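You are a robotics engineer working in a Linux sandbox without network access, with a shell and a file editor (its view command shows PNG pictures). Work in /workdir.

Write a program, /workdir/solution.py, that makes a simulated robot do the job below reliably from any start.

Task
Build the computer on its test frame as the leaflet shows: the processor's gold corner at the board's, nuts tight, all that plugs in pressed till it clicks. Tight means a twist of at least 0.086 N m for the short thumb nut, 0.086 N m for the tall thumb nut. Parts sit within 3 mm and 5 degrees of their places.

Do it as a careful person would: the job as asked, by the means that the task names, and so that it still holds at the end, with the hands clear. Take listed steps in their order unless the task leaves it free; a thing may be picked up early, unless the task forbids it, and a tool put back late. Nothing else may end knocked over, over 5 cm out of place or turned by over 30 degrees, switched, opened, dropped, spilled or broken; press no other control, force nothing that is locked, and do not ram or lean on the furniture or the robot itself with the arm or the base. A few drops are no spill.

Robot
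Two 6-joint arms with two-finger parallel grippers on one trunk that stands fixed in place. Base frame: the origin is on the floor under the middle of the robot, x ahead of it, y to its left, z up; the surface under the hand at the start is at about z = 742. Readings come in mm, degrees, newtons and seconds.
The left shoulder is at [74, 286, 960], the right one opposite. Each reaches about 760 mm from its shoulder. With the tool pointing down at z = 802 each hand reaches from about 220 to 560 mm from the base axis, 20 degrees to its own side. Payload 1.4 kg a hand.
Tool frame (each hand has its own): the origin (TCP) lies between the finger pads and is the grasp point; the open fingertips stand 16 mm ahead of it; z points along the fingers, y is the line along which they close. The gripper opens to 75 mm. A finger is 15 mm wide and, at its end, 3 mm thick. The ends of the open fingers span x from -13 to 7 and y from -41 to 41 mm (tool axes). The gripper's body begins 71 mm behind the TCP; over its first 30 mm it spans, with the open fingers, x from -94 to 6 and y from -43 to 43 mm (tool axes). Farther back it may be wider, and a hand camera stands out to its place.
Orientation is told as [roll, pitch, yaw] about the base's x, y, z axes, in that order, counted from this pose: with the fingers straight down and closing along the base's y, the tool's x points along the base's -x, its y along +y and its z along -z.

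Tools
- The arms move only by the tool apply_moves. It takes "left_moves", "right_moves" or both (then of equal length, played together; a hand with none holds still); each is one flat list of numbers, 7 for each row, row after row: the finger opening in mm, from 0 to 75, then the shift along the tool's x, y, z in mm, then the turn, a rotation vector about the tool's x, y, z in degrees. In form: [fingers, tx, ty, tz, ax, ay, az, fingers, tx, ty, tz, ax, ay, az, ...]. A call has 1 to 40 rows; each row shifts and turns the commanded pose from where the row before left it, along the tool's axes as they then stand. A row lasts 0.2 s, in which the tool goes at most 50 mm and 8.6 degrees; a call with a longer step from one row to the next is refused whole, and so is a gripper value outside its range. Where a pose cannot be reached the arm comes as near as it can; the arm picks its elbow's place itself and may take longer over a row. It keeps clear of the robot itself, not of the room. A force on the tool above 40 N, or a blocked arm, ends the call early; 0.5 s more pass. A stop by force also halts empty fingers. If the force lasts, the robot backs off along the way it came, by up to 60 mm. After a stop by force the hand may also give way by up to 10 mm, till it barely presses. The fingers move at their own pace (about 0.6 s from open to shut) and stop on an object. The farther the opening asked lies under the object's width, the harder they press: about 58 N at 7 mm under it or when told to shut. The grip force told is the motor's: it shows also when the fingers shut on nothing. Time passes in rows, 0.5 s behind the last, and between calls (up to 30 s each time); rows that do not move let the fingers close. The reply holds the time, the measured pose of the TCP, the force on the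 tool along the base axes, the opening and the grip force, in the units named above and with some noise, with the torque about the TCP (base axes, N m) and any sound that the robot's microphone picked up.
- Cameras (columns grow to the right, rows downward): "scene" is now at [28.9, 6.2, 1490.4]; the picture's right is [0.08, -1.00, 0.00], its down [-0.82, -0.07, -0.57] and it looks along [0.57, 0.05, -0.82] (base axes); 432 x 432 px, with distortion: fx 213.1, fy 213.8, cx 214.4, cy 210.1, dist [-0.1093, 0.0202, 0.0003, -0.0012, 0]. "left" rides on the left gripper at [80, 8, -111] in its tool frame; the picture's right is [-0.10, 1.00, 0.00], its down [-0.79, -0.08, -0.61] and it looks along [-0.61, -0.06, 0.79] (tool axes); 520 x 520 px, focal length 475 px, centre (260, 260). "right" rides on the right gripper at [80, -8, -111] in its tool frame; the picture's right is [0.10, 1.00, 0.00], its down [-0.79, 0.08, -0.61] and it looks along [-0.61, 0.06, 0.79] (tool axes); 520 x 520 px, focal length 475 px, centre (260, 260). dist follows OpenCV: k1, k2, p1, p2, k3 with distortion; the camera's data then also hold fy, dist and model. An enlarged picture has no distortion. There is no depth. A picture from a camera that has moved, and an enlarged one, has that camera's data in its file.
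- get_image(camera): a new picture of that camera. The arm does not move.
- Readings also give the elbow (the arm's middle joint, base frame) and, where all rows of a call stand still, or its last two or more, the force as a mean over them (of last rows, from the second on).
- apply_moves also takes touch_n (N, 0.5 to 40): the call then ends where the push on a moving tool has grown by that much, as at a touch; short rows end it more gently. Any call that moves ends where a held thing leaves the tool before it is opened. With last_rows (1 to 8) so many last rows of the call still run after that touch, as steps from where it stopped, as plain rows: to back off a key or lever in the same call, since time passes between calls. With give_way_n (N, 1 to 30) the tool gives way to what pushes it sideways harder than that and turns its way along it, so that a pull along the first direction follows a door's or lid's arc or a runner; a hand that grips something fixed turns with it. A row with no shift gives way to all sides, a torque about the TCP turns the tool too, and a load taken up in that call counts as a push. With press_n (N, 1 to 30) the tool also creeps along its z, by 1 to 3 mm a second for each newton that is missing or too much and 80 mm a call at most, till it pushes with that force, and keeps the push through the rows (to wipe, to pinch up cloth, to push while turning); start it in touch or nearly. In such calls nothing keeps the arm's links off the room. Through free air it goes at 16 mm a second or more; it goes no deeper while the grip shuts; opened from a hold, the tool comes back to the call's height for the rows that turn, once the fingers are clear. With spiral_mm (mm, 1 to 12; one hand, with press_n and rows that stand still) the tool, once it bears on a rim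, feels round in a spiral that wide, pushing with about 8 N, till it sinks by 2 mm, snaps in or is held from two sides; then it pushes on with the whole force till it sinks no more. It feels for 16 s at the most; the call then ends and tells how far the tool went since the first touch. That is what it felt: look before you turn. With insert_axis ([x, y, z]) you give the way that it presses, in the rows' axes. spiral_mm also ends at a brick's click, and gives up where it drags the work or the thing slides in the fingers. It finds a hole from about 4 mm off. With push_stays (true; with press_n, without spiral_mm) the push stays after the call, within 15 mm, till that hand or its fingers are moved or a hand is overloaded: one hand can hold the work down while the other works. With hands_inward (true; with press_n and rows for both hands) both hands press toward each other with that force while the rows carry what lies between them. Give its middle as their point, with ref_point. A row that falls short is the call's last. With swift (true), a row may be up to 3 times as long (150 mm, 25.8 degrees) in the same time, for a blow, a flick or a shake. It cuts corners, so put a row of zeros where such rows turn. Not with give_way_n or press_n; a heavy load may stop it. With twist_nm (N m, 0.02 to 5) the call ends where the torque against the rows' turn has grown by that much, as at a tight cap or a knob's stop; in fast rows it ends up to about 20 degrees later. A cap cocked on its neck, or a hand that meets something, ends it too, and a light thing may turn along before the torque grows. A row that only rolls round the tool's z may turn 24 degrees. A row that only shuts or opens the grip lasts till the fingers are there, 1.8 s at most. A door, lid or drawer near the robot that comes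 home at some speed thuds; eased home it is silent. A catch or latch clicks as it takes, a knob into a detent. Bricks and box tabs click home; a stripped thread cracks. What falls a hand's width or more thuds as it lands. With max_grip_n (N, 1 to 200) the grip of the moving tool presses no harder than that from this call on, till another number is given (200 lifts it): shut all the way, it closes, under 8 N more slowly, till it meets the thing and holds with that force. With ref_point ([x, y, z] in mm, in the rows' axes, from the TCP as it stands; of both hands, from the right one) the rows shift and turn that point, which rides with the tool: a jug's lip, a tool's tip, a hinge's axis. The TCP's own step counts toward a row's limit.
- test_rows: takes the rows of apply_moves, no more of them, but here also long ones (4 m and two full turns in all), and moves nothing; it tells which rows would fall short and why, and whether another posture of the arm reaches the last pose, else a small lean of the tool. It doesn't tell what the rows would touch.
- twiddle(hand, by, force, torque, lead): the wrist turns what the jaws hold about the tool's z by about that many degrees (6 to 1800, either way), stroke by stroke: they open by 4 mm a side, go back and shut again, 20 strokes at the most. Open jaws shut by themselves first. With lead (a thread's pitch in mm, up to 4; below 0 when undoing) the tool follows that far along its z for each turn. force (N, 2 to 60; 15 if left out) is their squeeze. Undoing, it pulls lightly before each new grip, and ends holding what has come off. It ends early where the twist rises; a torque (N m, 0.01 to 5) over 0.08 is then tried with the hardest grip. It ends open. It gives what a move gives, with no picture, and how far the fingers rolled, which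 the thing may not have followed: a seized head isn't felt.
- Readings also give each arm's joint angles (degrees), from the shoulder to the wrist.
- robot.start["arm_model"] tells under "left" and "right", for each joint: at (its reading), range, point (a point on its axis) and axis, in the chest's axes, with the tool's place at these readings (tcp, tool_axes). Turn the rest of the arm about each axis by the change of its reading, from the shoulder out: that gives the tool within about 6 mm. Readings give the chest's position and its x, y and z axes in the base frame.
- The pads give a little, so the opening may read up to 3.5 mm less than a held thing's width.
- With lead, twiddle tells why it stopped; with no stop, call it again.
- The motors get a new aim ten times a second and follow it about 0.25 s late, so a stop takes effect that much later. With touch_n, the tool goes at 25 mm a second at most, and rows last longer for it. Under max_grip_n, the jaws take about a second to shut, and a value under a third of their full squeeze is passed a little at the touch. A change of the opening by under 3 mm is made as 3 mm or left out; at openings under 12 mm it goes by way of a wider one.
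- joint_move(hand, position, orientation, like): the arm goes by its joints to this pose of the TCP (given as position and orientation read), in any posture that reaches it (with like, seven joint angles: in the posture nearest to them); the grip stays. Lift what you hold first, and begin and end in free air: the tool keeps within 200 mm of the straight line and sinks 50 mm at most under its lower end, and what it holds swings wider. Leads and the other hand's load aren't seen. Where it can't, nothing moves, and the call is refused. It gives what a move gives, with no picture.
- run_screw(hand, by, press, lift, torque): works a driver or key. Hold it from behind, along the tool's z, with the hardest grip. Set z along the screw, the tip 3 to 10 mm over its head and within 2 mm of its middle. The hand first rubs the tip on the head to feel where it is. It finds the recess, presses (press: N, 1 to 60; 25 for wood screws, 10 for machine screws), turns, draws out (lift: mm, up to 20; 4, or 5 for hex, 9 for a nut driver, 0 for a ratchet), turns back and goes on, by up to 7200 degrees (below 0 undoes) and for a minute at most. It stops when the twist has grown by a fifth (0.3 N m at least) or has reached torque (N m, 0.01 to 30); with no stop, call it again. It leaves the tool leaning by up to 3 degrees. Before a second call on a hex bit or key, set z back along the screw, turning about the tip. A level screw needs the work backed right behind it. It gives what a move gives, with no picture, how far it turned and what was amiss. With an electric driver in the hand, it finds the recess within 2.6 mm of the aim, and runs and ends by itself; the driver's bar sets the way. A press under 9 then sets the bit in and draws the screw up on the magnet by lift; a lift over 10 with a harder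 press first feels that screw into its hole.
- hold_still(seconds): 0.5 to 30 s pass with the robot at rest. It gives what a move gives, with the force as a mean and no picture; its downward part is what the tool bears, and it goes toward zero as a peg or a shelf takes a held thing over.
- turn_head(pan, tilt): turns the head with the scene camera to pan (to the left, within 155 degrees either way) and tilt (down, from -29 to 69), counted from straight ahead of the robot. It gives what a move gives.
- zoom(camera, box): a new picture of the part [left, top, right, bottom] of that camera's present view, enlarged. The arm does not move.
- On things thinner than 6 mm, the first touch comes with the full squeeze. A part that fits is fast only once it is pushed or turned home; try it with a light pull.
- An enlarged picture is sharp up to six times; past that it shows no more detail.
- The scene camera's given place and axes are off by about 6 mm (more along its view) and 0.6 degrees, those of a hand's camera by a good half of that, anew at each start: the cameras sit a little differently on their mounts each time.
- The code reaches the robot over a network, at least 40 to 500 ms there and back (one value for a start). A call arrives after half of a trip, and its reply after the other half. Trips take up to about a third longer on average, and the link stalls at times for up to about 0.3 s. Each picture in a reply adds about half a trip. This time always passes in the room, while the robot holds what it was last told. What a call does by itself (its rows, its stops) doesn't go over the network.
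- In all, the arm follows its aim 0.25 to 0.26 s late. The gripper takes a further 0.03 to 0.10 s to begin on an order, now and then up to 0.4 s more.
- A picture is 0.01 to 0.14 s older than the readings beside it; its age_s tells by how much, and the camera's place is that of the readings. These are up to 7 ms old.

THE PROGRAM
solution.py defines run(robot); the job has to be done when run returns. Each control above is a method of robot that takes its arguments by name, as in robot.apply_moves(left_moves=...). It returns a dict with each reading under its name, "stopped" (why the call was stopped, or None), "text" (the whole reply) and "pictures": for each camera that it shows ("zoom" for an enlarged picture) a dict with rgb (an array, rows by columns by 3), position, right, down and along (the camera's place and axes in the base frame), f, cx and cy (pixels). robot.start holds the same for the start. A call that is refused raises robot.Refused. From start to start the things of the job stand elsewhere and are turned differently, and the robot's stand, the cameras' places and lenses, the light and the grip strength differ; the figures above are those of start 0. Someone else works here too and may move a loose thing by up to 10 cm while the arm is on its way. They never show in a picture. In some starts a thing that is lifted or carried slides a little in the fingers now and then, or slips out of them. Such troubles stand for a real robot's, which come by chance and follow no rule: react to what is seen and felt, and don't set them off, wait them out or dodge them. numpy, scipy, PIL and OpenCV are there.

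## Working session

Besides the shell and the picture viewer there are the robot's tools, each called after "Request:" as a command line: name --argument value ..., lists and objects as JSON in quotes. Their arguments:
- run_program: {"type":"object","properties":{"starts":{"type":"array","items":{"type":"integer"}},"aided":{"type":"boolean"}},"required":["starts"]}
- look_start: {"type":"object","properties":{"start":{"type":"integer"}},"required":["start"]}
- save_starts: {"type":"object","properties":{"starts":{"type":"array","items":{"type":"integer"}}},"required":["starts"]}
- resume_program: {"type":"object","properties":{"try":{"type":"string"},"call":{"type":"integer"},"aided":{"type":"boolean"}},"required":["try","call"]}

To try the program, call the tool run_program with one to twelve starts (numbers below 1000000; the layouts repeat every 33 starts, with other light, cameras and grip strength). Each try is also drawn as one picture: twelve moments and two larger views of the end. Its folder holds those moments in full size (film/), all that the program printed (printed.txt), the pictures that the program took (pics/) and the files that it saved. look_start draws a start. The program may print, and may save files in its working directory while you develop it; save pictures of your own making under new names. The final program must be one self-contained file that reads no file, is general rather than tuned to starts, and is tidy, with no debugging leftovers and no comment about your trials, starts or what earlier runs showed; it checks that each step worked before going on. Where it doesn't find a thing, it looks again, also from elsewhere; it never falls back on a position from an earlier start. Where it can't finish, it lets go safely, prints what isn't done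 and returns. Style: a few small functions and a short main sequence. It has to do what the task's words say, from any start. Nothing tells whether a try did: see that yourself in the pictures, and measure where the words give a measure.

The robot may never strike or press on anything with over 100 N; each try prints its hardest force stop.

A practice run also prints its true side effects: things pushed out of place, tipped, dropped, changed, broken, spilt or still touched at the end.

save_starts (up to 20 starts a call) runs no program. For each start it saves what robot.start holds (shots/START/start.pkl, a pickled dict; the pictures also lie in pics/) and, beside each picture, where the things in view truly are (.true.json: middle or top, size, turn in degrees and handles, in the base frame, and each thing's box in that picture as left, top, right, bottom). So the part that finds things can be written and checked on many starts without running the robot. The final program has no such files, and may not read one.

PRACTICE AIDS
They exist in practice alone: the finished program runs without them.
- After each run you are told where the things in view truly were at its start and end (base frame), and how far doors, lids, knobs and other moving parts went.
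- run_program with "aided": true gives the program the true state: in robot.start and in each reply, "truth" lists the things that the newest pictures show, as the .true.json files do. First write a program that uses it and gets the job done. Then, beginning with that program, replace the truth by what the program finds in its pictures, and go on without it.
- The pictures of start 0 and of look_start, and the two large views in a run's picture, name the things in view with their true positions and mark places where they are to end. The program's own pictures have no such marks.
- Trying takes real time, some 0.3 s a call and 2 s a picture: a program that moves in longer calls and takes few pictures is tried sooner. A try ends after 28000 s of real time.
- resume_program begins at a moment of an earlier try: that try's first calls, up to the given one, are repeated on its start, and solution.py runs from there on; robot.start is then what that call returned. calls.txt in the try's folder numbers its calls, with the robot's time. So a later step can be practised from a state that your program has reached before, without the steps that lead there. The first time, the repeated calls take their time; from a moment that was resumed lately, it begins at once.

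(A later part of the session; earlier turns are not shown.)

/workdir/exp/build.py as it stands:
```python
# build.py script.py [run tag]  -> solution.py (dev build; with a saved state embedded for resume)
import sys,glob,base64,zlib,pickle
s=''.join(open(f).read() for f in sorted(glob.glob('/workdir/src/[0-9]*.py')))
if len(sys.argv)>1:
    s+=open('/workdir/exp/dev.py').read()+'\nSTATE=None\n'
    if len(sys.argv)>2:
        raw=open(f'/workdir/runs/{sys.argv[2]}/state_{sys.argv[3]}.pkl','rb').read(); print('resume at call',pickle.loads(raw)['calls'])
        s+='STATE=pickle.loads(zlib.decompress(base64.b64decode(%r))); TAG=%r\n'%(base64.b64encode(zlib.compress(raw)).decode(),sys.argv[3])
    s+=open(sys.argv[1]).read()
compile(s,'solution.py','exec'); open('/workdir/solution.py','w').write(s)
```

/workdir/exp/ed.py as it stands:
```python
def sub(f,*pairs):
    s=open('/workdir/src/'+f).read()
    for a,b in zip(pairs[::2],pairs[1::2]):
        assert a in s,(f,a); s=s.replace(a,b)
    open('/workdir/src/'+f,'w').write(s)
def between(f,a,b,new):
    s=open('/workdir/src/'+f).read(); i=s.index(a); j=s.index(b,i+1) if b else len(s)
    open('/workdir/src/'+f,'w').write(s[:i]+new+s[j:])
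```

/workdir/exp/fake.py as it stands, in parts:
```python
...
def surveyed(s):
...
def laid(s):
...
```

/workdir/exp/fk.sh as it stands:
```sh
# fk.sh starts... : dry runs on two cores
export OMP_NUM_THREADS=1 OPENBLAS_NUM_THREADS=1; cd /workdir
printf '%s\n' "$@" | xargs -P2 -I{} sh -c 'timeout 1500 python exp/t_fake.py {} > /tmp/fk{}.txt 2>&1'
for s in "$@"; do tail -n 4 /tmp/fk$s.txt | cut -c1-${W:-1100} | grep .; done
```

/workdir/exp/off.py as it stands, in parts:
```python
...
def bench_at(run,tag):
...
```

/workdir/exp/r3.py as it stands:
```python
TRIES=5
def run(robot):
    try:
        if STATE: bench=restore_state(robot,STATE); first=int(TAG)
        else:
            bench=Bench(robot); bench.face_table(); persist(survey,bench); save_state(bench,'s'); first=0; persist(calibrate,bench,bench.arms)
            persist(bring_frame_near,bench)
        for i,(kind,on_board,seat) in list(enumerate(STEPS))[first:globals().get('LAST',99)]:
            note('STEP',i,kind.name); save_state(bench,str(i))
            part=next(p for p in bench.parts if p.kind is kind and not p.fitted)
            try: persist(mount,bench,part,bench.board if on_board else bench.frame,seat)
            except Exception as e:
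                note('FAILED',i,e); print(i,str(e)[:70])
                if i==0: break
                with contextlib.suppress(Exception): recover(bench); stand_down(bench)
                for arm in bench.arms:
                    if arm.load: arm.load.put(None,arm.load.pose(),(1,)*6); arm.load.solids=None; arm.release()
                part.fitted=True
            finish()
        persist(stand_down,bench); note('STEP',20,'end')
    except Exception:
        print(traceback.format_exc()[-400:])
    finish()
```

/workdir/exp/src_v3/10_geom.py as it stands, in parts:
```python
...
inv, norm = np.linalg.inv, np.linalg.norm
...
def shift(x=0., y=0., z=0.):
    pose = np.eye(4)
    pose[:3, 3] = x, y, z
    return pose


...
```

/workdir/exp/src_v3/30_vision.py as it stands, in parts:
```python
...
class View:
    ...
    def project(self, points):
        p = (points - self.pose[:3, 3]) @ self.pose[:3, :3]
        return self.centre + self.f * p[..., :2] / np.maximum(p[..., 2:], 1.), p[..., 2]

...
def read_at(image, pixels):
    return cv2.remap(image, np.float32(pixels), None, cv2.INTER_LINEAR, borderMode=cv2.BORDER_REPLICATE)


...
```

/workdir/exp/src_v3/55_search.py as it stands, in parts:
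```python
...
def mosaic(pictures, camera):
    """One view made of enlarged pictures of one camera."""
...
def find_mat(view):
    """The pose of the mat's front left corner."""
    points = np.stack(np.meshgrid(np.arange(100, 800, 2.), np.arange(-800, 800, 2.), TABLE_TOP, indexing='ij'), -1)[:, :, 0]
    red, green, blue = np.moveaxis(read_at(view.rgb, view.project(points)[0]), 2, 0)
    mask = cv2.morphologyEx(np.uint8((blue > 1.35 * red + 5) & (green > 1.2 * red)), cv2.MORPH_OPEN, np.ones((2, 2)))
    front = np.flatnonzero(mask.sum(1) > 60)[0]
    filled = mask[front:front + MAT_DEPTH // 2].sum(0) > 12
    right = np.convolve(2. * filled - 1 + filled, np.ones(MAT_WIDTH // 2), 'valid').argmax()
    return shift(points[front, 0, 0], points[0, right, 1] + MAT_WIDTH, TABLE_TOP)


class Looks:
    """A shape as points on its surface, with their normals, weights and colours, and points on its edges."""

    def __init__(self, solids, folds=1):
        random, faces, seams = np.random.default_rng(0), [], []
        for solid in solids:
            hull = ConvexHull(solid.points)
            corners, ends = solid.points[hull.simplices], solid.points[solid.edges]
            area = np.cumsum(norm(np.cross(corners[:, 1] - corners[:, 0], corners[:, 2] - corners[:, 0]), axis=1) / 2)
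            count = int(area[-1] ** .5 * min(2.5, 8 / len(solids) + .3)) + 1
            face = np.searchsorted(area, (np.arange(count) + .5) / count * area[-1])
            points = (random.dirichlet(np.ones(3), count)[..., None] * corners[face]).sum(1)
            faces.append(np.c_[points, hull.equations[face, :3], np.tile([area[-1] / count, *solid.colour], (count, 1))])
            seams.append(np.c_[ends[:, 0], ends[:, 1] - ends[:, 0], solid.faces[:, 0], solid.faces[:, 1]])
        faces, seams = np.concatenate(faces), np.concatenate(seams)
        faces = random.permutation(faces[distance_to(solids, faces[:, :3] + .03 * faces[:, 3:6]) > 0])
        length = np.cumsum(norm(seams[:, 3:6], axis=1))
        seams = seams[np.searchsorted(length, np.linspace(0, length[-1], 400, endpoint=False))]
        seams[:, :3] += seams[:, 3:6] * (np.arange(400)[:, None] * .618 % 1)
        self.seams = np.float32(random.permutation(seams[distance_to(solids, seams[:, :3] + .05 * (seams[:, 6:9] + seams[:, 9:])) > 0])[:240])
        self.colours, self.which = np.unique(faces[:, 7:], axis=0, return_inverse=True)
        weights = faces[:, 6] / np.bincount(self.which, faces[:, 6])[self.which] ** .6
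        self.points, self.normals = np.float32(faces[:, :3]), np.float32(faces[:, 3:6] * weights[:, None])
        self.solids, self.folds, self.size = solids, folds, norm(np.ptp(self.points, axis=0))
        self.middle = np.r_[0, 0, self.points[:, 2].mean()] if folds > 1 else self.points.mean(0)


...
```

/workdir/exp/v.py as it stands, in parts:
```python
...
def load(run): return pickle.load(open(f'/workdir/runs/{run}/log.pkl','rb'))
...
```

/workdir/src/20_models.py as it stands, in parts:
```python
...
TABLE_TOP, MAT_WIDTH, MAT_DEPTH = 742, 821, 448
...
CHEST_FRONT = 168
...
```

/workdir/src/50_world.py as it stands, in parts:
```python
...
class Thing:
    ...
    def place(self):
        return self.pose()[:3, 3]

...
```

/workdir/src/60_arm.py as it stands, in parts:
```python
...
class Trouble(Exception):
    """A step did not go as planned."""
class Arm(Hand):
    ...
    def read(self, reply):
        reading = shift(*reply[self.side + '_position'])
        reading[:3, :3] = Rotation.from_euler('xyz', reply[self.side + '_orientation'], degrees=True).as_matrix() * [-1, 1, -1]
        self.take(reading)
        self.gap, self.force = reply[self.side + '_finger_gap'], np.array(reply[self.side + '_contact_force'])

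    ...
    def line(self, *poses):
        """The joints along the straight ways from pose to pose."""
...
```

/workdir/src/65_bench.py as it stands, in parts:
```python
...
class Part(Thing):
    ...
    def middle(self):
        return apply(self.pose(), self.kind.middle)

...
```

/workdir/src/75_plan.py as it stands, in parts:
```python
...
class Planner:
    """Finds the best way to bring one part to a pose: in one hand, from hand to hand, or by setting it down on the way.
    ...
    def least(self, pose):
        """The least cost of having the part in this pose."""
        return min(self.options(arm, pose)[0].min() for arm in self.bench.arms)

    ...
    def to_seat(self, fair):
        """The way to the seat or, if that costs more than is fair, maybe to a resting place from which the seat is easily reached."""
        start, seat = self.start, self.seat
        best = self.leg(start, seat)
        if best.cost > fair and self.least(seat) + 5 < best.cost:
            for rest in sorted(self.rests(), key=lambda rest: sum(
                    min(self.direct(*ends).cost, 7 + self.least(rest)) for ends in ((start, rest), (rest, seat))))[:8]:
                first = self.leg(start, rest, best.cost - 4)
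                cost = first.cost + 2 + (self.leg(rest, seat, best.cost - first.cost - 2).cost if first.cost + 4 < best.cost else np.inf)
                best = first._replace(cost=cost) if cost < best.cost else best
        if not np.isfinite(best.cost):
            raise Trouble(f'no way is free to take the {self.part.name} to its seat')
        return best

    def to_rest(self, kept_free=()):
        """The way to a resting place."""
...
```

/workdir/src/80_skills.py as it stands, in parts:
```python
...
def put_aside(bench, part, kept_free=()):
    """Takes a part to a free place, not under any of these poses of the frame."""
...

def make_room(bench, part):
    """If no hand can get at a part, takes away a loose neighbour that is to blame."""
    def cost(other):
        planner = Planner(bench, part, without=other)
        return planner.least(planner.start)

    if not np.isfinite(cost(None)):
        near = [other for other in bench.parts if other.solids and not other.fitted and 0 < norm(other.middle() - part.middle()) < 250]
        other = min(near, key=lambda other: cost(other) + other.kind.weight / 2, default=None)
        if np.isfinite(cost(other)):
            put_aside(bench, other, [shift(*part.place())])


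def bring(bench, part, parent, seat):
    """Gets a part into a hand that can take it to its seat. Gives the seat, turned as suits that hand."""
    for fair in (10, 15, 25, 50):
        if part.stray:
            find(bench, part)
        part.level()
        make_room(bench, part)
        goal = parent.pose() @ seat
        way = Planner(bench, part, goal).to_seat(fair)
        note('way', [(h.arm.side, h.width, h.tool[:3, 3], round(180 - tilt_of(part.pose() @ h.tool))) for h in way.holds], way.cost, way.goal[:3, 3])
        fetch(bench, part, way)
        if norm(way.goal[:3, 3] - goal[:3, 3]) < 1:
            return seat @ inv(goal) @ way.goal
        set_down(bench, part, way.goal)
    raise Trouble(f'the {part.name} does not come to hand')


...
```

```bash
cd /workdir && cat > /tmp/a.py <<'E'
exec(open('exp/off.py').read())
ims=[]
for s in (16,18):
    run=f'024_start{s}'; b=bench_at(run,'s')
    F=sorted(glob.glob(f'runs/{run}/pics/*.png'),key=lambda f:int(os.path.basename(f).split('_')[0]))
    pics=[]
    for f in F[:20]:
        j=json.load(open(f[:-4]+'.json')); j=j.get('camera',j) if isinstance(j.get('camera'),dict) else j
        if 'zoom' in f and j['position'][2]>1300: pics.append({**j,'rgb':cv2.imread(f)[...,::-1]})
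    v=mosaic(pics,b.head); print(len(pics),find_mat(v)[:2,3],b.table.place(),[(p.name,p.middle().round()) for p in b.parts[15:] if p.solids])
    points=np.stack(np.meshgrid(np.arange(700,100,-1.),np.arange(600,-600,-1.),TABLE_TOP,indexing='ij'),-1)[:,:,0]
    im=read_at(v.rgb,v.project(points)[0]).clip(0,255).astype(np.uint8)[...,::-1].copy()
    for p in b.parts[12:]:
        if p.solids: m=p.middle(); cv2.circle(im,(int(600-m[1]),int(700-m[0])),18,(255,0,255),1)
    cv2.line(im,(0,int(700-b.table.place()[0])),(1200,int(700-b.table.place()[0])),(0,0,255),1)
    ims.append(im)
cv2.imwrite('/tmp/m.png',np.vstack(ims))
E
python /tmp/a.py; cat /tmp/bash_jobs.1000/2d4e303d69d4/stdout | tail -4
```

```text
12 [160. 429.] [160. 429. 742.] [('tall thumb nut', array([382., 294., 757.])), ('tall thumb nut', array([428., 430., 754.])), ('short thumb nut', array([239., 364., 750.])), ('short thumb nut', array([240., 318., 753.])), ('beeper', array([496., 427., 747.]))]
12 [190. 367.] [190. 367. 742.] [('tall thumb nut', array([331., 270., 756.])), ('tall thumb nut', array([341., 355., 753.])), ('short thumb nut', array([237., 362., 752.])), ('beeper', array([560., -74., 752.]))]
6 beeper front 208.0 home [509.  45. 748.] 11* 12* 12* 13* 11 15* 11* 14* 11 11 10 13* 14* 13* 12* 12* 12* 11* 13* 12* NO(591,103,21|inf) 15* 12 12* 8
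2 short thumb nut front 186.0 home [215. 414. 756.] 11 14* 13* 13 14* NO(266,394,-9|inf) 13* 12* 12* 14* 10* NO(228,321,107|inf) 12* 11 18 12* 13* 14* 10 9 11 10 12 19 10
18 tall thumb nut front 190.0 home [330. 272. 755.] 7 5 4 5 5 5 5 4 6 5 4 5 5 4 5 5 9* 5 5 5 5 5 6 4 9*
2 cooler fan front 186.0 home [ 185. -356.  756.] NO(203,-315,0|inf) NO(213,-345,0|inf) NO(269,-323,0|inf) 3 4 NO(202,-291,0|inf) NO(256,-335,0|inf) 2 NO(201,-308,0|3) NO(207,-355,0|inf) NO(230,-342,0|inf) 5 5 3 5 4 5 4 NO(201,-333,0|inf) 5 2 4 3 4 3
```

View /tmp/m.png

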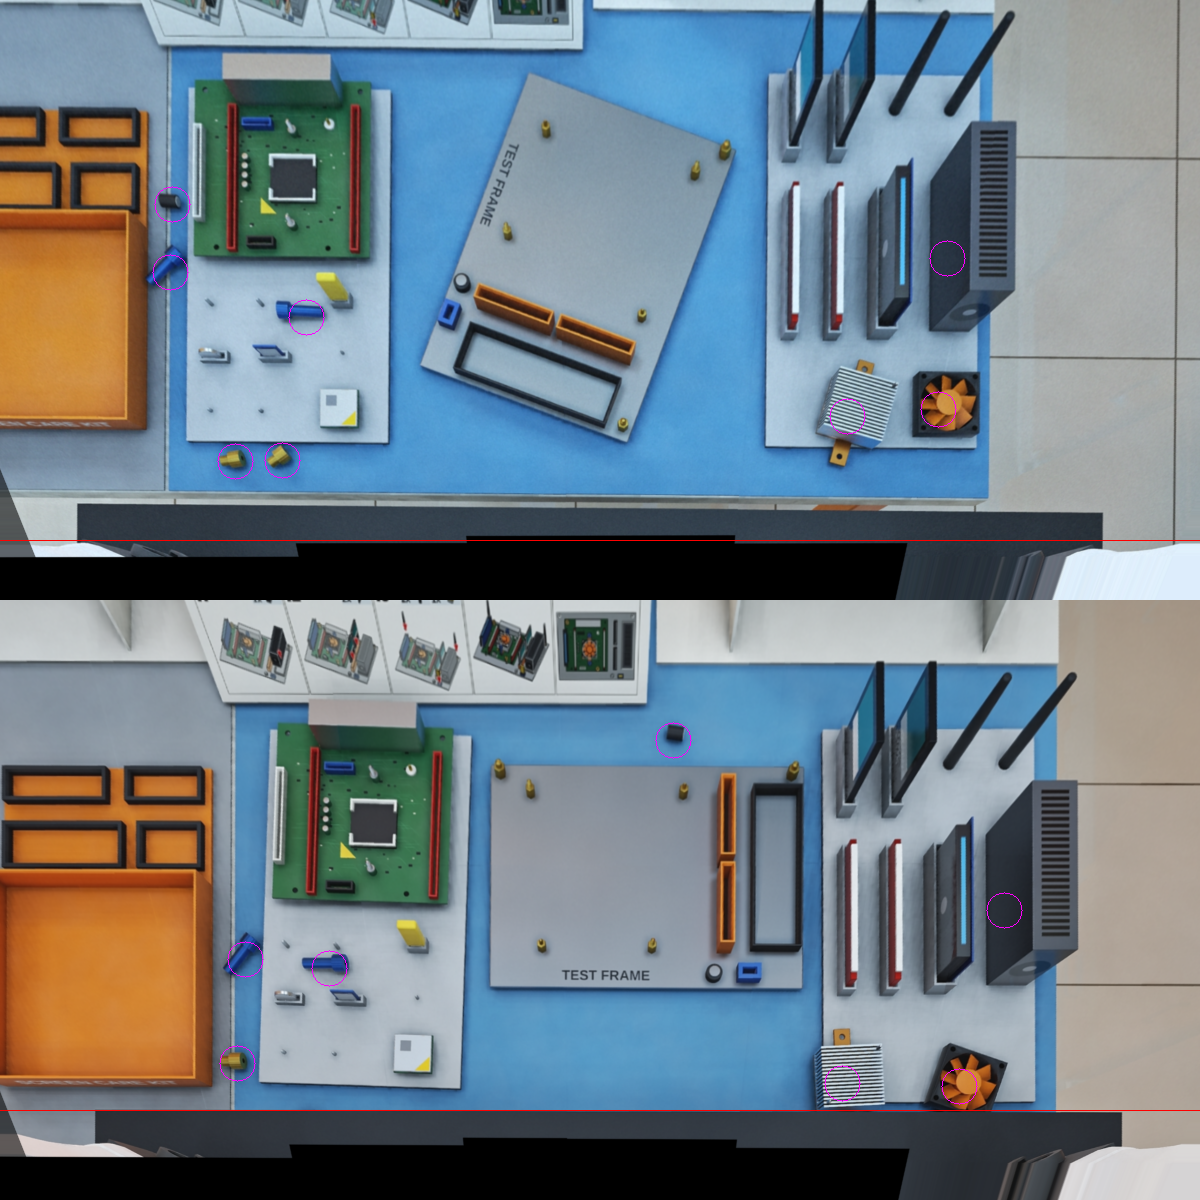

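```bash
cd /workdir && cat > /tmp/e.py <<'E'
exec(open('exp/ed.py').read())
between('55_search.py',"    mask = cv2.morphologyEx(np.uint8((blue","class Looks",'''    mask = (blue > 1.35 * red + 5) & (green > 1.2 * red)
    mask = cv2.morphologyEx(np.uint8(mask & (blue > .6 * np.median(blue[mask]))), cv2.MORPH_OPEN, np.ones((2, 2)))
    first, last = points[mask.sum(1) > 45, 0, 0][[0, -1]]
    filled = mask[abs(points[:, 0, 0] - first - MAT_DEPTH / 2) < MAT_DEPTH / 2].sum(0) > 12
    right = np.convolve(2. * filled - 1 + filled, np.ones(MAT_WIDTH // 2), 'valid').argmax()
    return shift(first if first > CHEST_FRONT + 30 else min(first, last - MAT_DEPTH - 39), points[0, right, 1] + MAT_WIDTH, TABLE_TOP)


''')
sub('75_plan.py','''        if not np.isfinite(best.cost):
            raise Trouble(f'no way is free to take the {self.part.name} to its seat')
        return best

    def to_rest''','''        return best

    def to_rest''')
between('80_skills.py',"def make_room","def bring(",'''def make_room(bench, part):
    """Takes away the loose neighbour that most keeps the hands from a part."""
    def cost(other):
        planner = Planner(bench, part, without=other)
        return planner.least(planner.start)

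    near = [other for other in bench.parts if other.solids and not other.fitted and 0 < norm(other.middle() - part.middle()) < 250]
    other = min(near, key=lambda other: cost(other) + other.kind.weight / 4, default=None)
    if not cost(other) < cost(None) - .3:
        raise Trouble(f'no way is free to take the {part.name} to its seat')
    put_aside(bench, other, [shift(*part.place())])


''')
sub('80_skills.py',"        make_room(bench, part)\n        goal","        goal",
'''.to_seat(fair)
''','''.to_seat(fair)
        if not np.isfinite(way.cost):
            make_room(bench, part)
            continue
''')
E
python /tmp/e.py; cat > /tmp/a.py <<'E'
exec(open('exp/off.py').read()); exec(open('exp/fake.py').read())
for s in range(20):
    if s<12:
        b=surveyed(s); v=b.view
    else:
        run=f'024_start{s}'; b=bench_at(run,'s')
        F=sorted(glob.glob(f'runs/{run}/pics/*.png'),key=lambda f:int(os.path.basename(f).split('_')[0]))
        pics=[]
        for f in F[:20]:
            j=json.load(open(f[:-4]+'.json')); j=j.get('camera',j) if isinstance(j.get('camera'),dict) else j
            if 'zoom' in f and j['position'][2]>1300: pics.append({**j,'rgb':cv2.imread(f)[...,::-1]})
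        v=mosaic(pics,b.head)
    points = np.stack(np.meshgrid(np.arange(100, 800, 2.), np.arange(-800, 800, 2.), TABLE_TOP, indexing='ij'), -1)[:, :, 0]
    red, green, blue = np.moveaxis(read_at(v.rgb, v.project(points)[0]), 2, 0)
    mask = (blue > 1.35 * red + 5) & (green > 1.2 * red)
    mask = cv2.morphologyEx(np.uint8(mask & (blue > .6 * np.median(blue[mask]))), cv2.MORPH_OPEN, np.ones((2, 2)))
    first, last = points[mask.sum(1) > 45, 0, 0][[0, -1]]
    print(s,find_mat(v)[:2,3],'first',first,'last-487',last-487,'old',laid(s).table.place()[:2],'rtray',b.trays[1].place()[:2].round(),flush=True)
E
python /tmp/a.py;  cat /tmp/bash_jobs.1000/2d4e303d69d4/stdout | tail -3
```

```text
0 [206. 427.] first 206.0 last-487 203.0 old [206. 427.] rtray [ 436. -188.]
1 [208. 373.] first 208.0 last-487 203.0 old [208. 373.] rtray [ 435. -195.]
2 [147. 431.] first 186.0 last-487 147.0 old [186. 431.] rtray [ 371. -187.]
3 [254. 315.] first 254.0 last-487 249.0 old [254. 315.] rtray [ 476. -301.]
4 [304. 425.] first 304.0 last-487 229.0 old [304. 423.] rtray [ 546. -192.]
5 [248. 329.] first 248.0 last-487 245.0 old [250. 329.] rtray [ 487. -273.]
6 [208. 337.] first 208.0 last-487 203.0 old [208. 337.] rtray [ 428. -282.]
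7 [264. 431.] first 264.0 last-487 261.0 old [264. 431.] rtray [ 482. -187.]
8 [248. 369.] first 248.0 last-487 243.0 old [250. 369.] rtray [ 491. -231.]
9 [292. 419.] first 292.0 last-487 289.0 old [292. 419.] rtray [ 515. -197.]
10 [300. 569.] first 300.0 last-487 297.0 old [300. 569.] rtray [522. -47.]
11 [304. 375.] first 304.0 last-487 299.0 old [304. 375.] rtray [ 524. -244.]
12 [248. 367.] first 248.0 last-487 245.0 old [248. 367.] rtray [ 489. -230.]
13 [202. 365.] first 202.0 last-487 197.0 old [202. 365.] rtray [ 422. -252.]
14 [302. 419.] first 302.0 last-487 297.0 old [302. 419.] rtray [ 522. -199.]
15 [262. 437.] first 262.0 last-487 259.0 old [262. 437.] rtray [ 482. -182.]
16 [206. 431.] first 206.0 last-487 211.0 old [160. 429.] rtray [ 427. -185.]
17 [306. 475.] first 306.0 last-487 301.0 old [306. 475.] rtray [ 527. -142.]
18 [151. 367.] first 192.0 last-487 151.0 old [190. 367.] rtray [ 372. -241.]
19 [258. 317.] first 258.0 last-487 253.0 old [258. 317.] rtray [ 478. -300.]
18 cooler fan front 190.0 home [ 212. -357.  755.] NO(226,-361,0|inf) 5 1 2 3 2 6 4 NO(195,-321,0|inf) 3 4 3 4 1 3 1 1 6 3 NO(258,-329,0|inf) 1 4 3 6 2
18 finned cooler front 190.0 home [ 215. -242.  765.] 1 1 1 1 2 1 1 1 1 1 1 1 1 1 3 1 1 1 2 1 1 2 1 1 2
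13 short thumb nut front 202.0 home [231. 226. 750.] 9 9 9 8 12 8 8 9 10 14* 5 12* 13* 12* 8 9 13* 13* 5 9 12* 8 12* 5 9
```

```bash
cd /workdir && python - <<'E'
import pickle
for s,x in((2,147),(16,206),(18,151)):
    L=pickle.load(open(f'exp/lay{s}.pkl','rb')); L['table'][0,3]=x; pickle.dump(L,open(f'exp/lay{s}.pkl','wb'))
E
W=520 bash exp/fk.sh 2 18; python exp/build.py exp/r3.py
```

```text
2 H[-56.   0.]|0 l5=2|1 l1=13 l5r90=8 T3|2 l55=5 T3|3 l15=15 l0=4|4 l9r81=9|5 l0=1|6 l15=2|7 r0=1|8 r10=1|9 r10=4|10 l28=4 T2|11 l0=1 T3|12 r5=4|13 r0l90=17 l5r90=8|14 r40=2|15 r15=1|16 r25=3 w6|17 l0=2|18 r5=1|19 r25=2 sim 1669 cpu 68
18 H[-56.   6.]|0 l10=4|1 l45=6 T3|2 l5=9 l5r95=8 T3|3 l0=4|4 r25l125=12|5 l5=1|6 l0=1|7 r5=1|8 r0=1|9 r5=1|10 r40=5 T3|11 l1r116=6 T3|12 r5=5|13 r15=1|14 r0=0|15 r0=1|16 r10=1|17 l5=3|18 r30=2|19 r5=1 sim 1540 cpu 61
```

Request:
run_program --starts '[14,18,19,2]' --aided true

```text
start 14: the program ran to its end; ended at 2807 s after 1577 calls; force stops 0; side effects: none; picture: runs/025_start14/film.png
truly, at the start (base frame, mm): test frame middle [528.0, -42.0, 758.0], turned -180.0 degrees; main board middle [584.0, 281.0, 779.0], turned -86.0 degrees; processor middle [358.0, 211.0, 758.0], turned 4.0 degrees; finned cooler middle [387.0, -238.0, 765.0], turned 0.0 degrees; power supply middle [540.0, -354.0, 788.0], turned -90.0 degrees; short thumb nut middle [325.0, 360.0, 756.0], turned -52.0 degrees; tall thumb nut middle [455.0, 348.0, 769.0], turned -86.0 degrees; memory module middle [525.0, -192.0, 766.0], turned -90.0 degrees; solid state drive middle [670.0, -193.0, 798.0], turned -90.0 degrees; aerial middle [685.0, -298.0, 802.0], turned -90.0 degrees; short thumb nut middle [336.0, 315.0, 756.0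], turned 162.0 degrees; tall thumb nut middle [467.0, 259.0, 755.0], turned 142.0 degrees; memory module middle [525.0, -234.0, 766.0], turned -90.0 degrees; solid state drive middle [670.0, -238.0, 798.0], turned -90.0 degrees; aerial middle [685.0, -353.0, 802.0], turned -90.0 degrees; graphics card middle [525.0, -281.0, 782.0], turned -90.0 degrees
truly, at the end (base frame, mm): test frame middle [462.0, 35.0, 758.0], turned 173.0 degrees; main board middle [501.0, 25.0, 779.0], turned 172.0 degrees; finned cooler middle [490.0, 38.0, 789.0], turned -8.0 degrees; power supply middle [336.0, 45.0, 790.0], turned -7.0 degrees; short thumb nut middle [566.0, -60.0, 774.0], turned -100.0 degrees; tall thumb nut middle [485.0, -6.0, 795.0], turned -123.0 degrees; memory module middle [548.0, 31.0, 783.0], turned -8.0 degrees; solid state drive middle [381.0, -2.0, 800.0], turned -8.0 degrees; aerial middle [593.0, -83.0, 816.0], turned -23.0 degrees; tall thumb nut middle [496.0, 83.0, 795.0], turned -12.0 degrees; memory module middle [431.0, 47.0, 783.0], turned -8.0 degrees; solid state drive middle [392.0, 81.0, 800.0], turned -8.0 degrees; aerial middle [308.0, -46.0, 816.0], turned 7.0 degrees; graphics card middle [525.0, -292.0, 784.0], turned -90.0 degrees; cooler fan middle [490.0, 38.0, 807.0], turned -8.0 degrees; wireless card middle [517.0, -17.0, 779.0], turned -8.0 degrees
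13 no way is free to take the graphics card to its seat

start 18: the program ran to its end; ended at 2157 s after 1339 calls; force stops 0; side effects: none; picture: runs/025_start18/film.png
truly, at the start (base frame, mm): test frame middle [419.0, -38.0, 758.0], turned -90.0 degrees; main board middle [473.0, 238.0, 779.0], turned -92.0 degrees; processor middle [241.0, 190.0, 758.0], turned -2.0 degrees; finned cooler middle [216.0, -233.0, 765.0], turned 93.0 degrees; power supply middle [388.0, -394.0, 788.0], turned -90.0 degrees; short thumb nut middle [236.0, 370.0, 750.0], turned 91.0 degrees; tall thumb nut middle [341.0, 364.0, 748.0], turned -143.0 degrees; memory module middle [372.0, -233.0, 766.0], turned -90.0 degrees; solid state drive middle [517.0, -232.0, 798.0], turned -90.0 degrees; aerial middle [533.0, -337.0, 802.0], turned -90.0 degrees; tall thumb nut middle [331.0, 278.0, 755.0], turned 88.0 degrees; memory module middle [372.0, -275.0, 766.0], turned -90.0 degrees; solid state drive middle [517.0, -277.0, 798.0], turned -90.0 degrees; aerial middle [533.0, -392.0, 802.0], turned -90.0 degrees; graphics card middle [372.0, -322.0, 782.0], turned -90.0 degrees; cooler fan middle [214.0, -350.0, 755.0], turned 161.0 degrees
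truly, at the end (base frame, mm): test frame middle [373.0, -31.0, 758.0], turned -89.0 degrees; main board middle [377.0, 10.0, 779.0], turned -89.0 degrees; finned cooler middle [364.0, -3.0, 789.0], turned 91.0 degrees; power supply middle [381.0, -157.0, 790.0], turned -88.0 degrees; tall thumb nut middle [320.0, -4.0, 795.0], turned 8.0 degrees; memory module middle [363.0, 56.0, 783.0], turned -89.0 degrees; solid state drive middle [422.0, -106.0, 800.0], turned -89.0 degrees; aerial middle [469.0, 117.0, 816.0], turned -28.0 degrees; tall thumb nut middle [410.0, -1.0, 795.0], turned -99.0 degrees; memory module middle [367.0, -62.0, 783.0], turned -89.0 degrees; solid state drive middle [338.0, -108.0, 800.0], turned -89.0 degrees; aerial middle [477.0, -170.0, 816.0], turned -43.0 degrees; graphics card middle [366.0, 94.0, 799.0], turned -89.0 degrees; cooler fan middle [364.0, -3.0, 807.0], turned -178.0 degrees; wireless card middle [416.0, 33.0, 779.0], turned -88.0 degrees; beeper middle [420.0, -35.0, 774.0], turned -175.0 degrees
2 no way is free to take the short thumb nut to its seat

start 19: the program ran to its end; ended at 2116 s after 1127 calls; force stops 0; side effects: none; picture: runs/025_start19/film.png
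truly, at the start (base frame, mm): test frame middle [543.0, -94.0, 758.0], turned 88.0 degrees; main board middle [576.0, 203.0, 779.0], turned -88.0 degrees; processor middle [348.0, 141.0, 758.0], turned 2.0 degrees; finned cooler middle [312.0, -289.0, 765.0], turned -26.0 degrees; power supply middle [490.0, -454.0, 788.0], turned -90.0 degrees; short thumb nut middle [338.0, 300.0, 752.0], turned 88.0 degrees; tall thumb nut middle [435.0, 314.0, 751.0], turned 153.0 degrees; memory module middle [475.0, -292.0, 766.0], turned -90.0 degrees; solid state drive middle [620.0, -293.0, 798.0], turned -90.0 degrees; aerial middle [635.0, -398.0, 802.0], turned -90.0 degrees; short thumb nut middle [320.0, 60.0, 750.0], turned 122.0 degrees; tall thumb nut middle [451.0, 224.0, 769.0], turned -88.0 degrees; memory module middle [475.0, -334.0, 766.0], turned -90.0 degrees; solid state drive middle [620.0, -338.0, 798.0], turned -90.0 degrees; aerial middle [635.0, -453.0, 802.0], turned -90.0 degrees; graphics card middle [475.0, -381.0, 782.0], turned -90.0 degrees
truly, at the end (base frame, mm): test frame middle [386.0, -62.0, 758.0], turned 87.0 degrees; main board middle [378.0, -102.0, 779.0], turned 87.0 degrees; finned cooler middle [391.0, -91.0, 789.0], turned 87.0 degrees; power supply middle [387.0, 63.0, 790.0], turned -93.0 degrees; memory module middle [388.0, -149.0, 783.0], turned -93.0 degrees; solid state drive middle [343.0, 16.0, 800.0], turned -93.0 degrees; aerial middle [279.0, -202.0, 816.0], turned -138.0 degrees; tall thumb nut middle [346.0, -89.0, 795.0], turned 112.0 degrees; memory module middle [394.0, -31.0, 783.0], turned -93.0 degrees; solid state drive middle [427.0, 12.0, 800.0], turned -93.0 degrees; aerial middle [294.0, 85.0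, 816.0], turned 11.0 degrees; graphics card middle [382.0, -187.0, 799.0], turned 88.0 degrees; cooler fan middle [391.0, -91.0, 807.0], turned -3.0 degrees; boot stick middle [488.0, 33.0, 775.0], turned -93.0 degrees; orange box middle [470.0, 447.0, 758.0], turned -90.0 degrees; card holder middle [485.0, -377.0, 757.0], turned -90.0 degrees

start 2: the program ran to its end; ended at 3048 s after 1628 calls; force stops 0; side effects: none; picture: runs/025_start2/film.png
truly, at the start (base frame, mm): test frame middle [429.0, 19.0, 758.0], turned 83.0 degrees; main board middle [428.0, 312.0, 779.0], turned -91.0 degrees; processor middle [197.0, 261.0, 758.0], turned -1.0 degrees; finned cooler middle [207.0, -175.0, 765.0], turned -46.0 degrees; power supply middle [390.0, -354.0, 788.0], turned -90.0 degrees; short thumb nut middle [223.0, 408.0, 756.0], turned -171.0 degrees; tall thumb nut middle [304.0, 390.0, 769.0], turned -91.0 degrees; memory module middle [375.0, -192.0, 766.0], turned -90.0 degrees; solid state drive middle [520.0, -193.0, 798.0], turned -90.0 degrees; aerial middle [535.0, -298.0, 802.0], turned -90.0 degrees; tall thumb nut middle [305.0, 309.0, 755.0], turned -177.0 degrees; memory module middle [375.0, -234.0, 766.0], turned -90.0 degrees; solid state drive middle [520.0, -238.0, 798.0], turned -90.0 degrees; aerial middle [535.0, -353.0, 802.0], turned -90.0 degrees; graphics card middle [375.0, -281.0, 782.0], turned -90.0 degrees; cooler fan middle [188.0, -359.0, 754.0], turned -103.0 degrees
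truly, at the end (base frame, mm): test frame middle [379.0, 20.0, 758.0], turned 83.0 degrees; main board middle [369.0, -20.0, 779.0], turned 83.0 degrees; finned cooler middle [382.0, -10.0, 789.0], turned -97.0 degrees; power supply middle [389.0, 146.0, 790.0], turned -97.0 degrees; short thumb nut middle [285.0, -84.0, 774.0], turned -135.0 degrees; tall thumb nut middle [337.0, -4.0, 795.0], turned 108.0 degrees; memory module middle [375.0, -67.0, 783.0], turned -97.0 degrees; solid state drive middle [343.0, 101.0, 793.0], turned -97.0 degrees; aerial middle [262.0, -112.0, 816.0], turned 158.0 degrees; memory module middle [389.0, 50.0, 783.0], turned -97.0 degrees; solid state drive middle [425.0, 91.0, 800.0], turned -97.0 degrees; aerial middle [297.0, 173.0, 816.0], turned -22.0 degrees; graphics card middle [251.0, -203.0, 755.0], turned 104.0 degrees; cooler fan middle [382.0, -10.0, 807.0], turned -97.0 degrees; wireless card middle [326.0, -37.0, 779.0], turned 83.0 degrees; beeper middle [333.0, 31.0, 774.0], turned 87.0 degrees
2 a pose was out of reach
13 no way is free to take the graphics card to its seat
15 the solid state drive did not go into its seat
```

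```bash
cd /workdir && python exp/sum.py 025_start14 025_start18 025_start19 025_start2; grep -h "TROUBLE\|FAILED" runs/025_start*/trace.txt | cut -c1-170
```

```text
025_start14 start | 0:main@84 l. | 1:sn@113 lr the short thumb nut has slippe@132 lr. | 2:sn@312 lr. | 3:proc@423 l the processor has slipped out @433 l... | 4:beep@494 llr..<snap> | 5:wire@613 l.<snap> | 6:coin@643 l..<snap> | 7:memo@673 r.<snap> | 8:memo@705 r.<snap> | 9:finn@736 r...... | 10:tn@792 l. | 11:tn@898 lr.... | 12:cool@1028 r.<snap> | 13:grap@1066 rl the graphics card has slipped @1076 NOWAY@1098 NOWAY@1115 NOWAY@1142 NOWAY@1156 | 14:powe@1168 r. | 15:soli@1204 r.<snap> | 16:soli@1234 r......... NOGO@1295 r......... NOGO@1344 rlrl.......<snap> | 17:boot@1479 l...<snap> | 18:aeri@1513 r.<snap>. | 19:aeri@1543 r....<snap> | 20:end@1577 

025_start18 start | 0:main@55 l. | 1:sn@84 l. | 2:sn@174 NOWAY@202 NOWAY@218 NOWAY@232 NOWAY@259 NOWAY@274 | 3:proc@288 l. | 4:beep@318 rl......... NOGO@414 l......... NOGO@462 ll...<snap> | 5:wire@527 l.<snap> | 6:coin@557 l.<snap> | 7:memo@588 r......... NOGO@646 r.<snap> | 8:memo@669 r.<snap> | 9:finn@701 r. | 10:tn@735 r. | 11:tn@832 lr. | 12:cool@941 r..<snap> | 13:grap@988 r.<snap> | 14:powe@1017 r. | 15:soli@1054 r........<snap> | 16:soli@1139 r..<snap> | 17:boot@1172 l..<snap> | 18:aeri@1208 r......... NOGO@1268 r.....<snap> | 19:aeri@1304 r.<snap> | 20:end@1339 

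025_start19 start | 0:main@111 l. | 1:sn@140 lr. | 2:sn@242 lr. | 3:proc@351 l. | 4:beep@379 lr<snap>. | 5:wire@427 l.<snap> | 6:coin@456 l.<snap> | 7:memo@483 r.<snap> | 8:memo@514 r...<snap> | 9:finn@558 r. | 10:tn@591 l... | 11:tn@688 lr. | 12:cool@797 r.<snap> | 13:grap@832 rl....<snap> | 14:powe@910 r. | 15:soli@949 r..<snap> | 16:soli@980 r.<snap> | 17:boot@1011 l..<snap> | 18:aeri@1053 r.<snap> | 19:aeri@1084 r...<snap>. | 20:end@1127 

025_start2 start | 0:main@53 l. | 1:sn@83 llr. | 2:sn@219 l the short thumb nut is not as @247 l REACH@268 l REACH@284 l REACH@314 l REACH@330 | 3:proc@345 ll. | 4:beep@398 lr the beeper is not as it was@409 lr..<snap> | 5:wire@483 l.<snap> | 6:coin@513 l.<snap> | 7:memo@545 r.<snap> | 8:memo@574 r.<snap> | 9:finn@605 r. | 10:tn@640 l.. | 11:tn@738 l. | 12:cool@834 rr..<snap> | 13:grap@907 rllr MISS@966 NOWAY@986 NOWAY@999 NOWAY@1024 NOWAY@1037 | 14:powe@1049 r. | 15:soli@1084 r......... NOGO@1151 r......... NOGO@1198 r......... NOGO@1244 r......... NOGO@1312 r......... NOGO@1357 | 16:soli@1360 r........<snap> | 17:boot@1449 l....<snap> | 18:aeri@1512 r......... NOGO@1570 r.<snap> | 19:aeri@1592 r....<snap> | 20:end@1628 

132 t271 TROUBLE the short thumb nut has slipped out of the hand
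433 t824 TROUBLE the processor has slipped out of the hand
1076 t2037 TROUBLE the graphics card has slipped out of the hand
1098 t2066 TROUBLE no way is free to take the graphics card to its seat
1115 t2085 TROUBLE no way is free to take the graphics card to its seat
1142 t2139 TROUBLE no way is free to take the graphics card to its seat
1156 t2150 TROUBLE no way is free to take the graphics card to its seat
1156 t2150 FAILED 13 no way is free to take the graphics card to its seat
1295 t2353 TROUBLE the solid state drive did not go into its seat
1344 t2418 TROUBLE the solid state drive did not go into its seat
202 t401 TROUBLE no way is free to take the short thumb nut to its seat
218 t417 TROUBLE no way is free to take the short thumb nut to its seat
232 t427 TROUBLE no way is free to take the short thumb nut to its seat
259 t474 TROUBLE no way is free to take the short thumb nut to its seat
274 t487 TROUBLE no way is free to take the short thumb nut to its seat
274 t487 FAILED 2 no way is free to take the short thumb nut to its seat
414 t695 TROUBLE the beeper did not go into its seat
462 t749 TROUBLE the beeper did not go into its seat
646 t1011 TROUBLE the memory module did not go into its seat
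1268 t2046 TROUBLE the aerial did not go into its seat
247 t548 TROUBLE the short thumb nut is not as it was
268 t590 TROUBLE a pose was out of reach
284 t616 TROUBLE a pose was out of reach
314 t697 TROUBLE a pose was out of reach
330 t723 TROUBLE a pose was out of reach
330 t723 FAILED 2 a pose was out of reach
409 t865 TROUBLE the beeper is not as it was
966 t2016 TROUBLE the fingers missed the graphics card
986 t2046 TROUBLE no way is free to take the graphics card to its seat
999 t2061 TROUBLE no way is free to take the graphics card to its seat
1024 t2121 TROUBLE no way is free to take the graphics card to its seat
1037 t2129 TROUBLE no way is free to take the graphics card to its seat
1037 t2129 FAILED 13 no way is free to take the graphics card to its seat
1151 t2303 TROUBLE the solid state drive did not go into its seat
1198 t2371 TROUBLE the solid state drive did not go into its seat
1244 t2440 TROUBLE the solid state drive did not go into its seat
1312 t2557 TROUBLE the solid state drive did not go into its seat
1357 t2627 TROUBLE the solid state drive did not go into its seat
1357 t2627 FAILED 15 the solid state drive did not go into its seat
1570 t2936 TROUBLE the aerial did not go into its seat
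```

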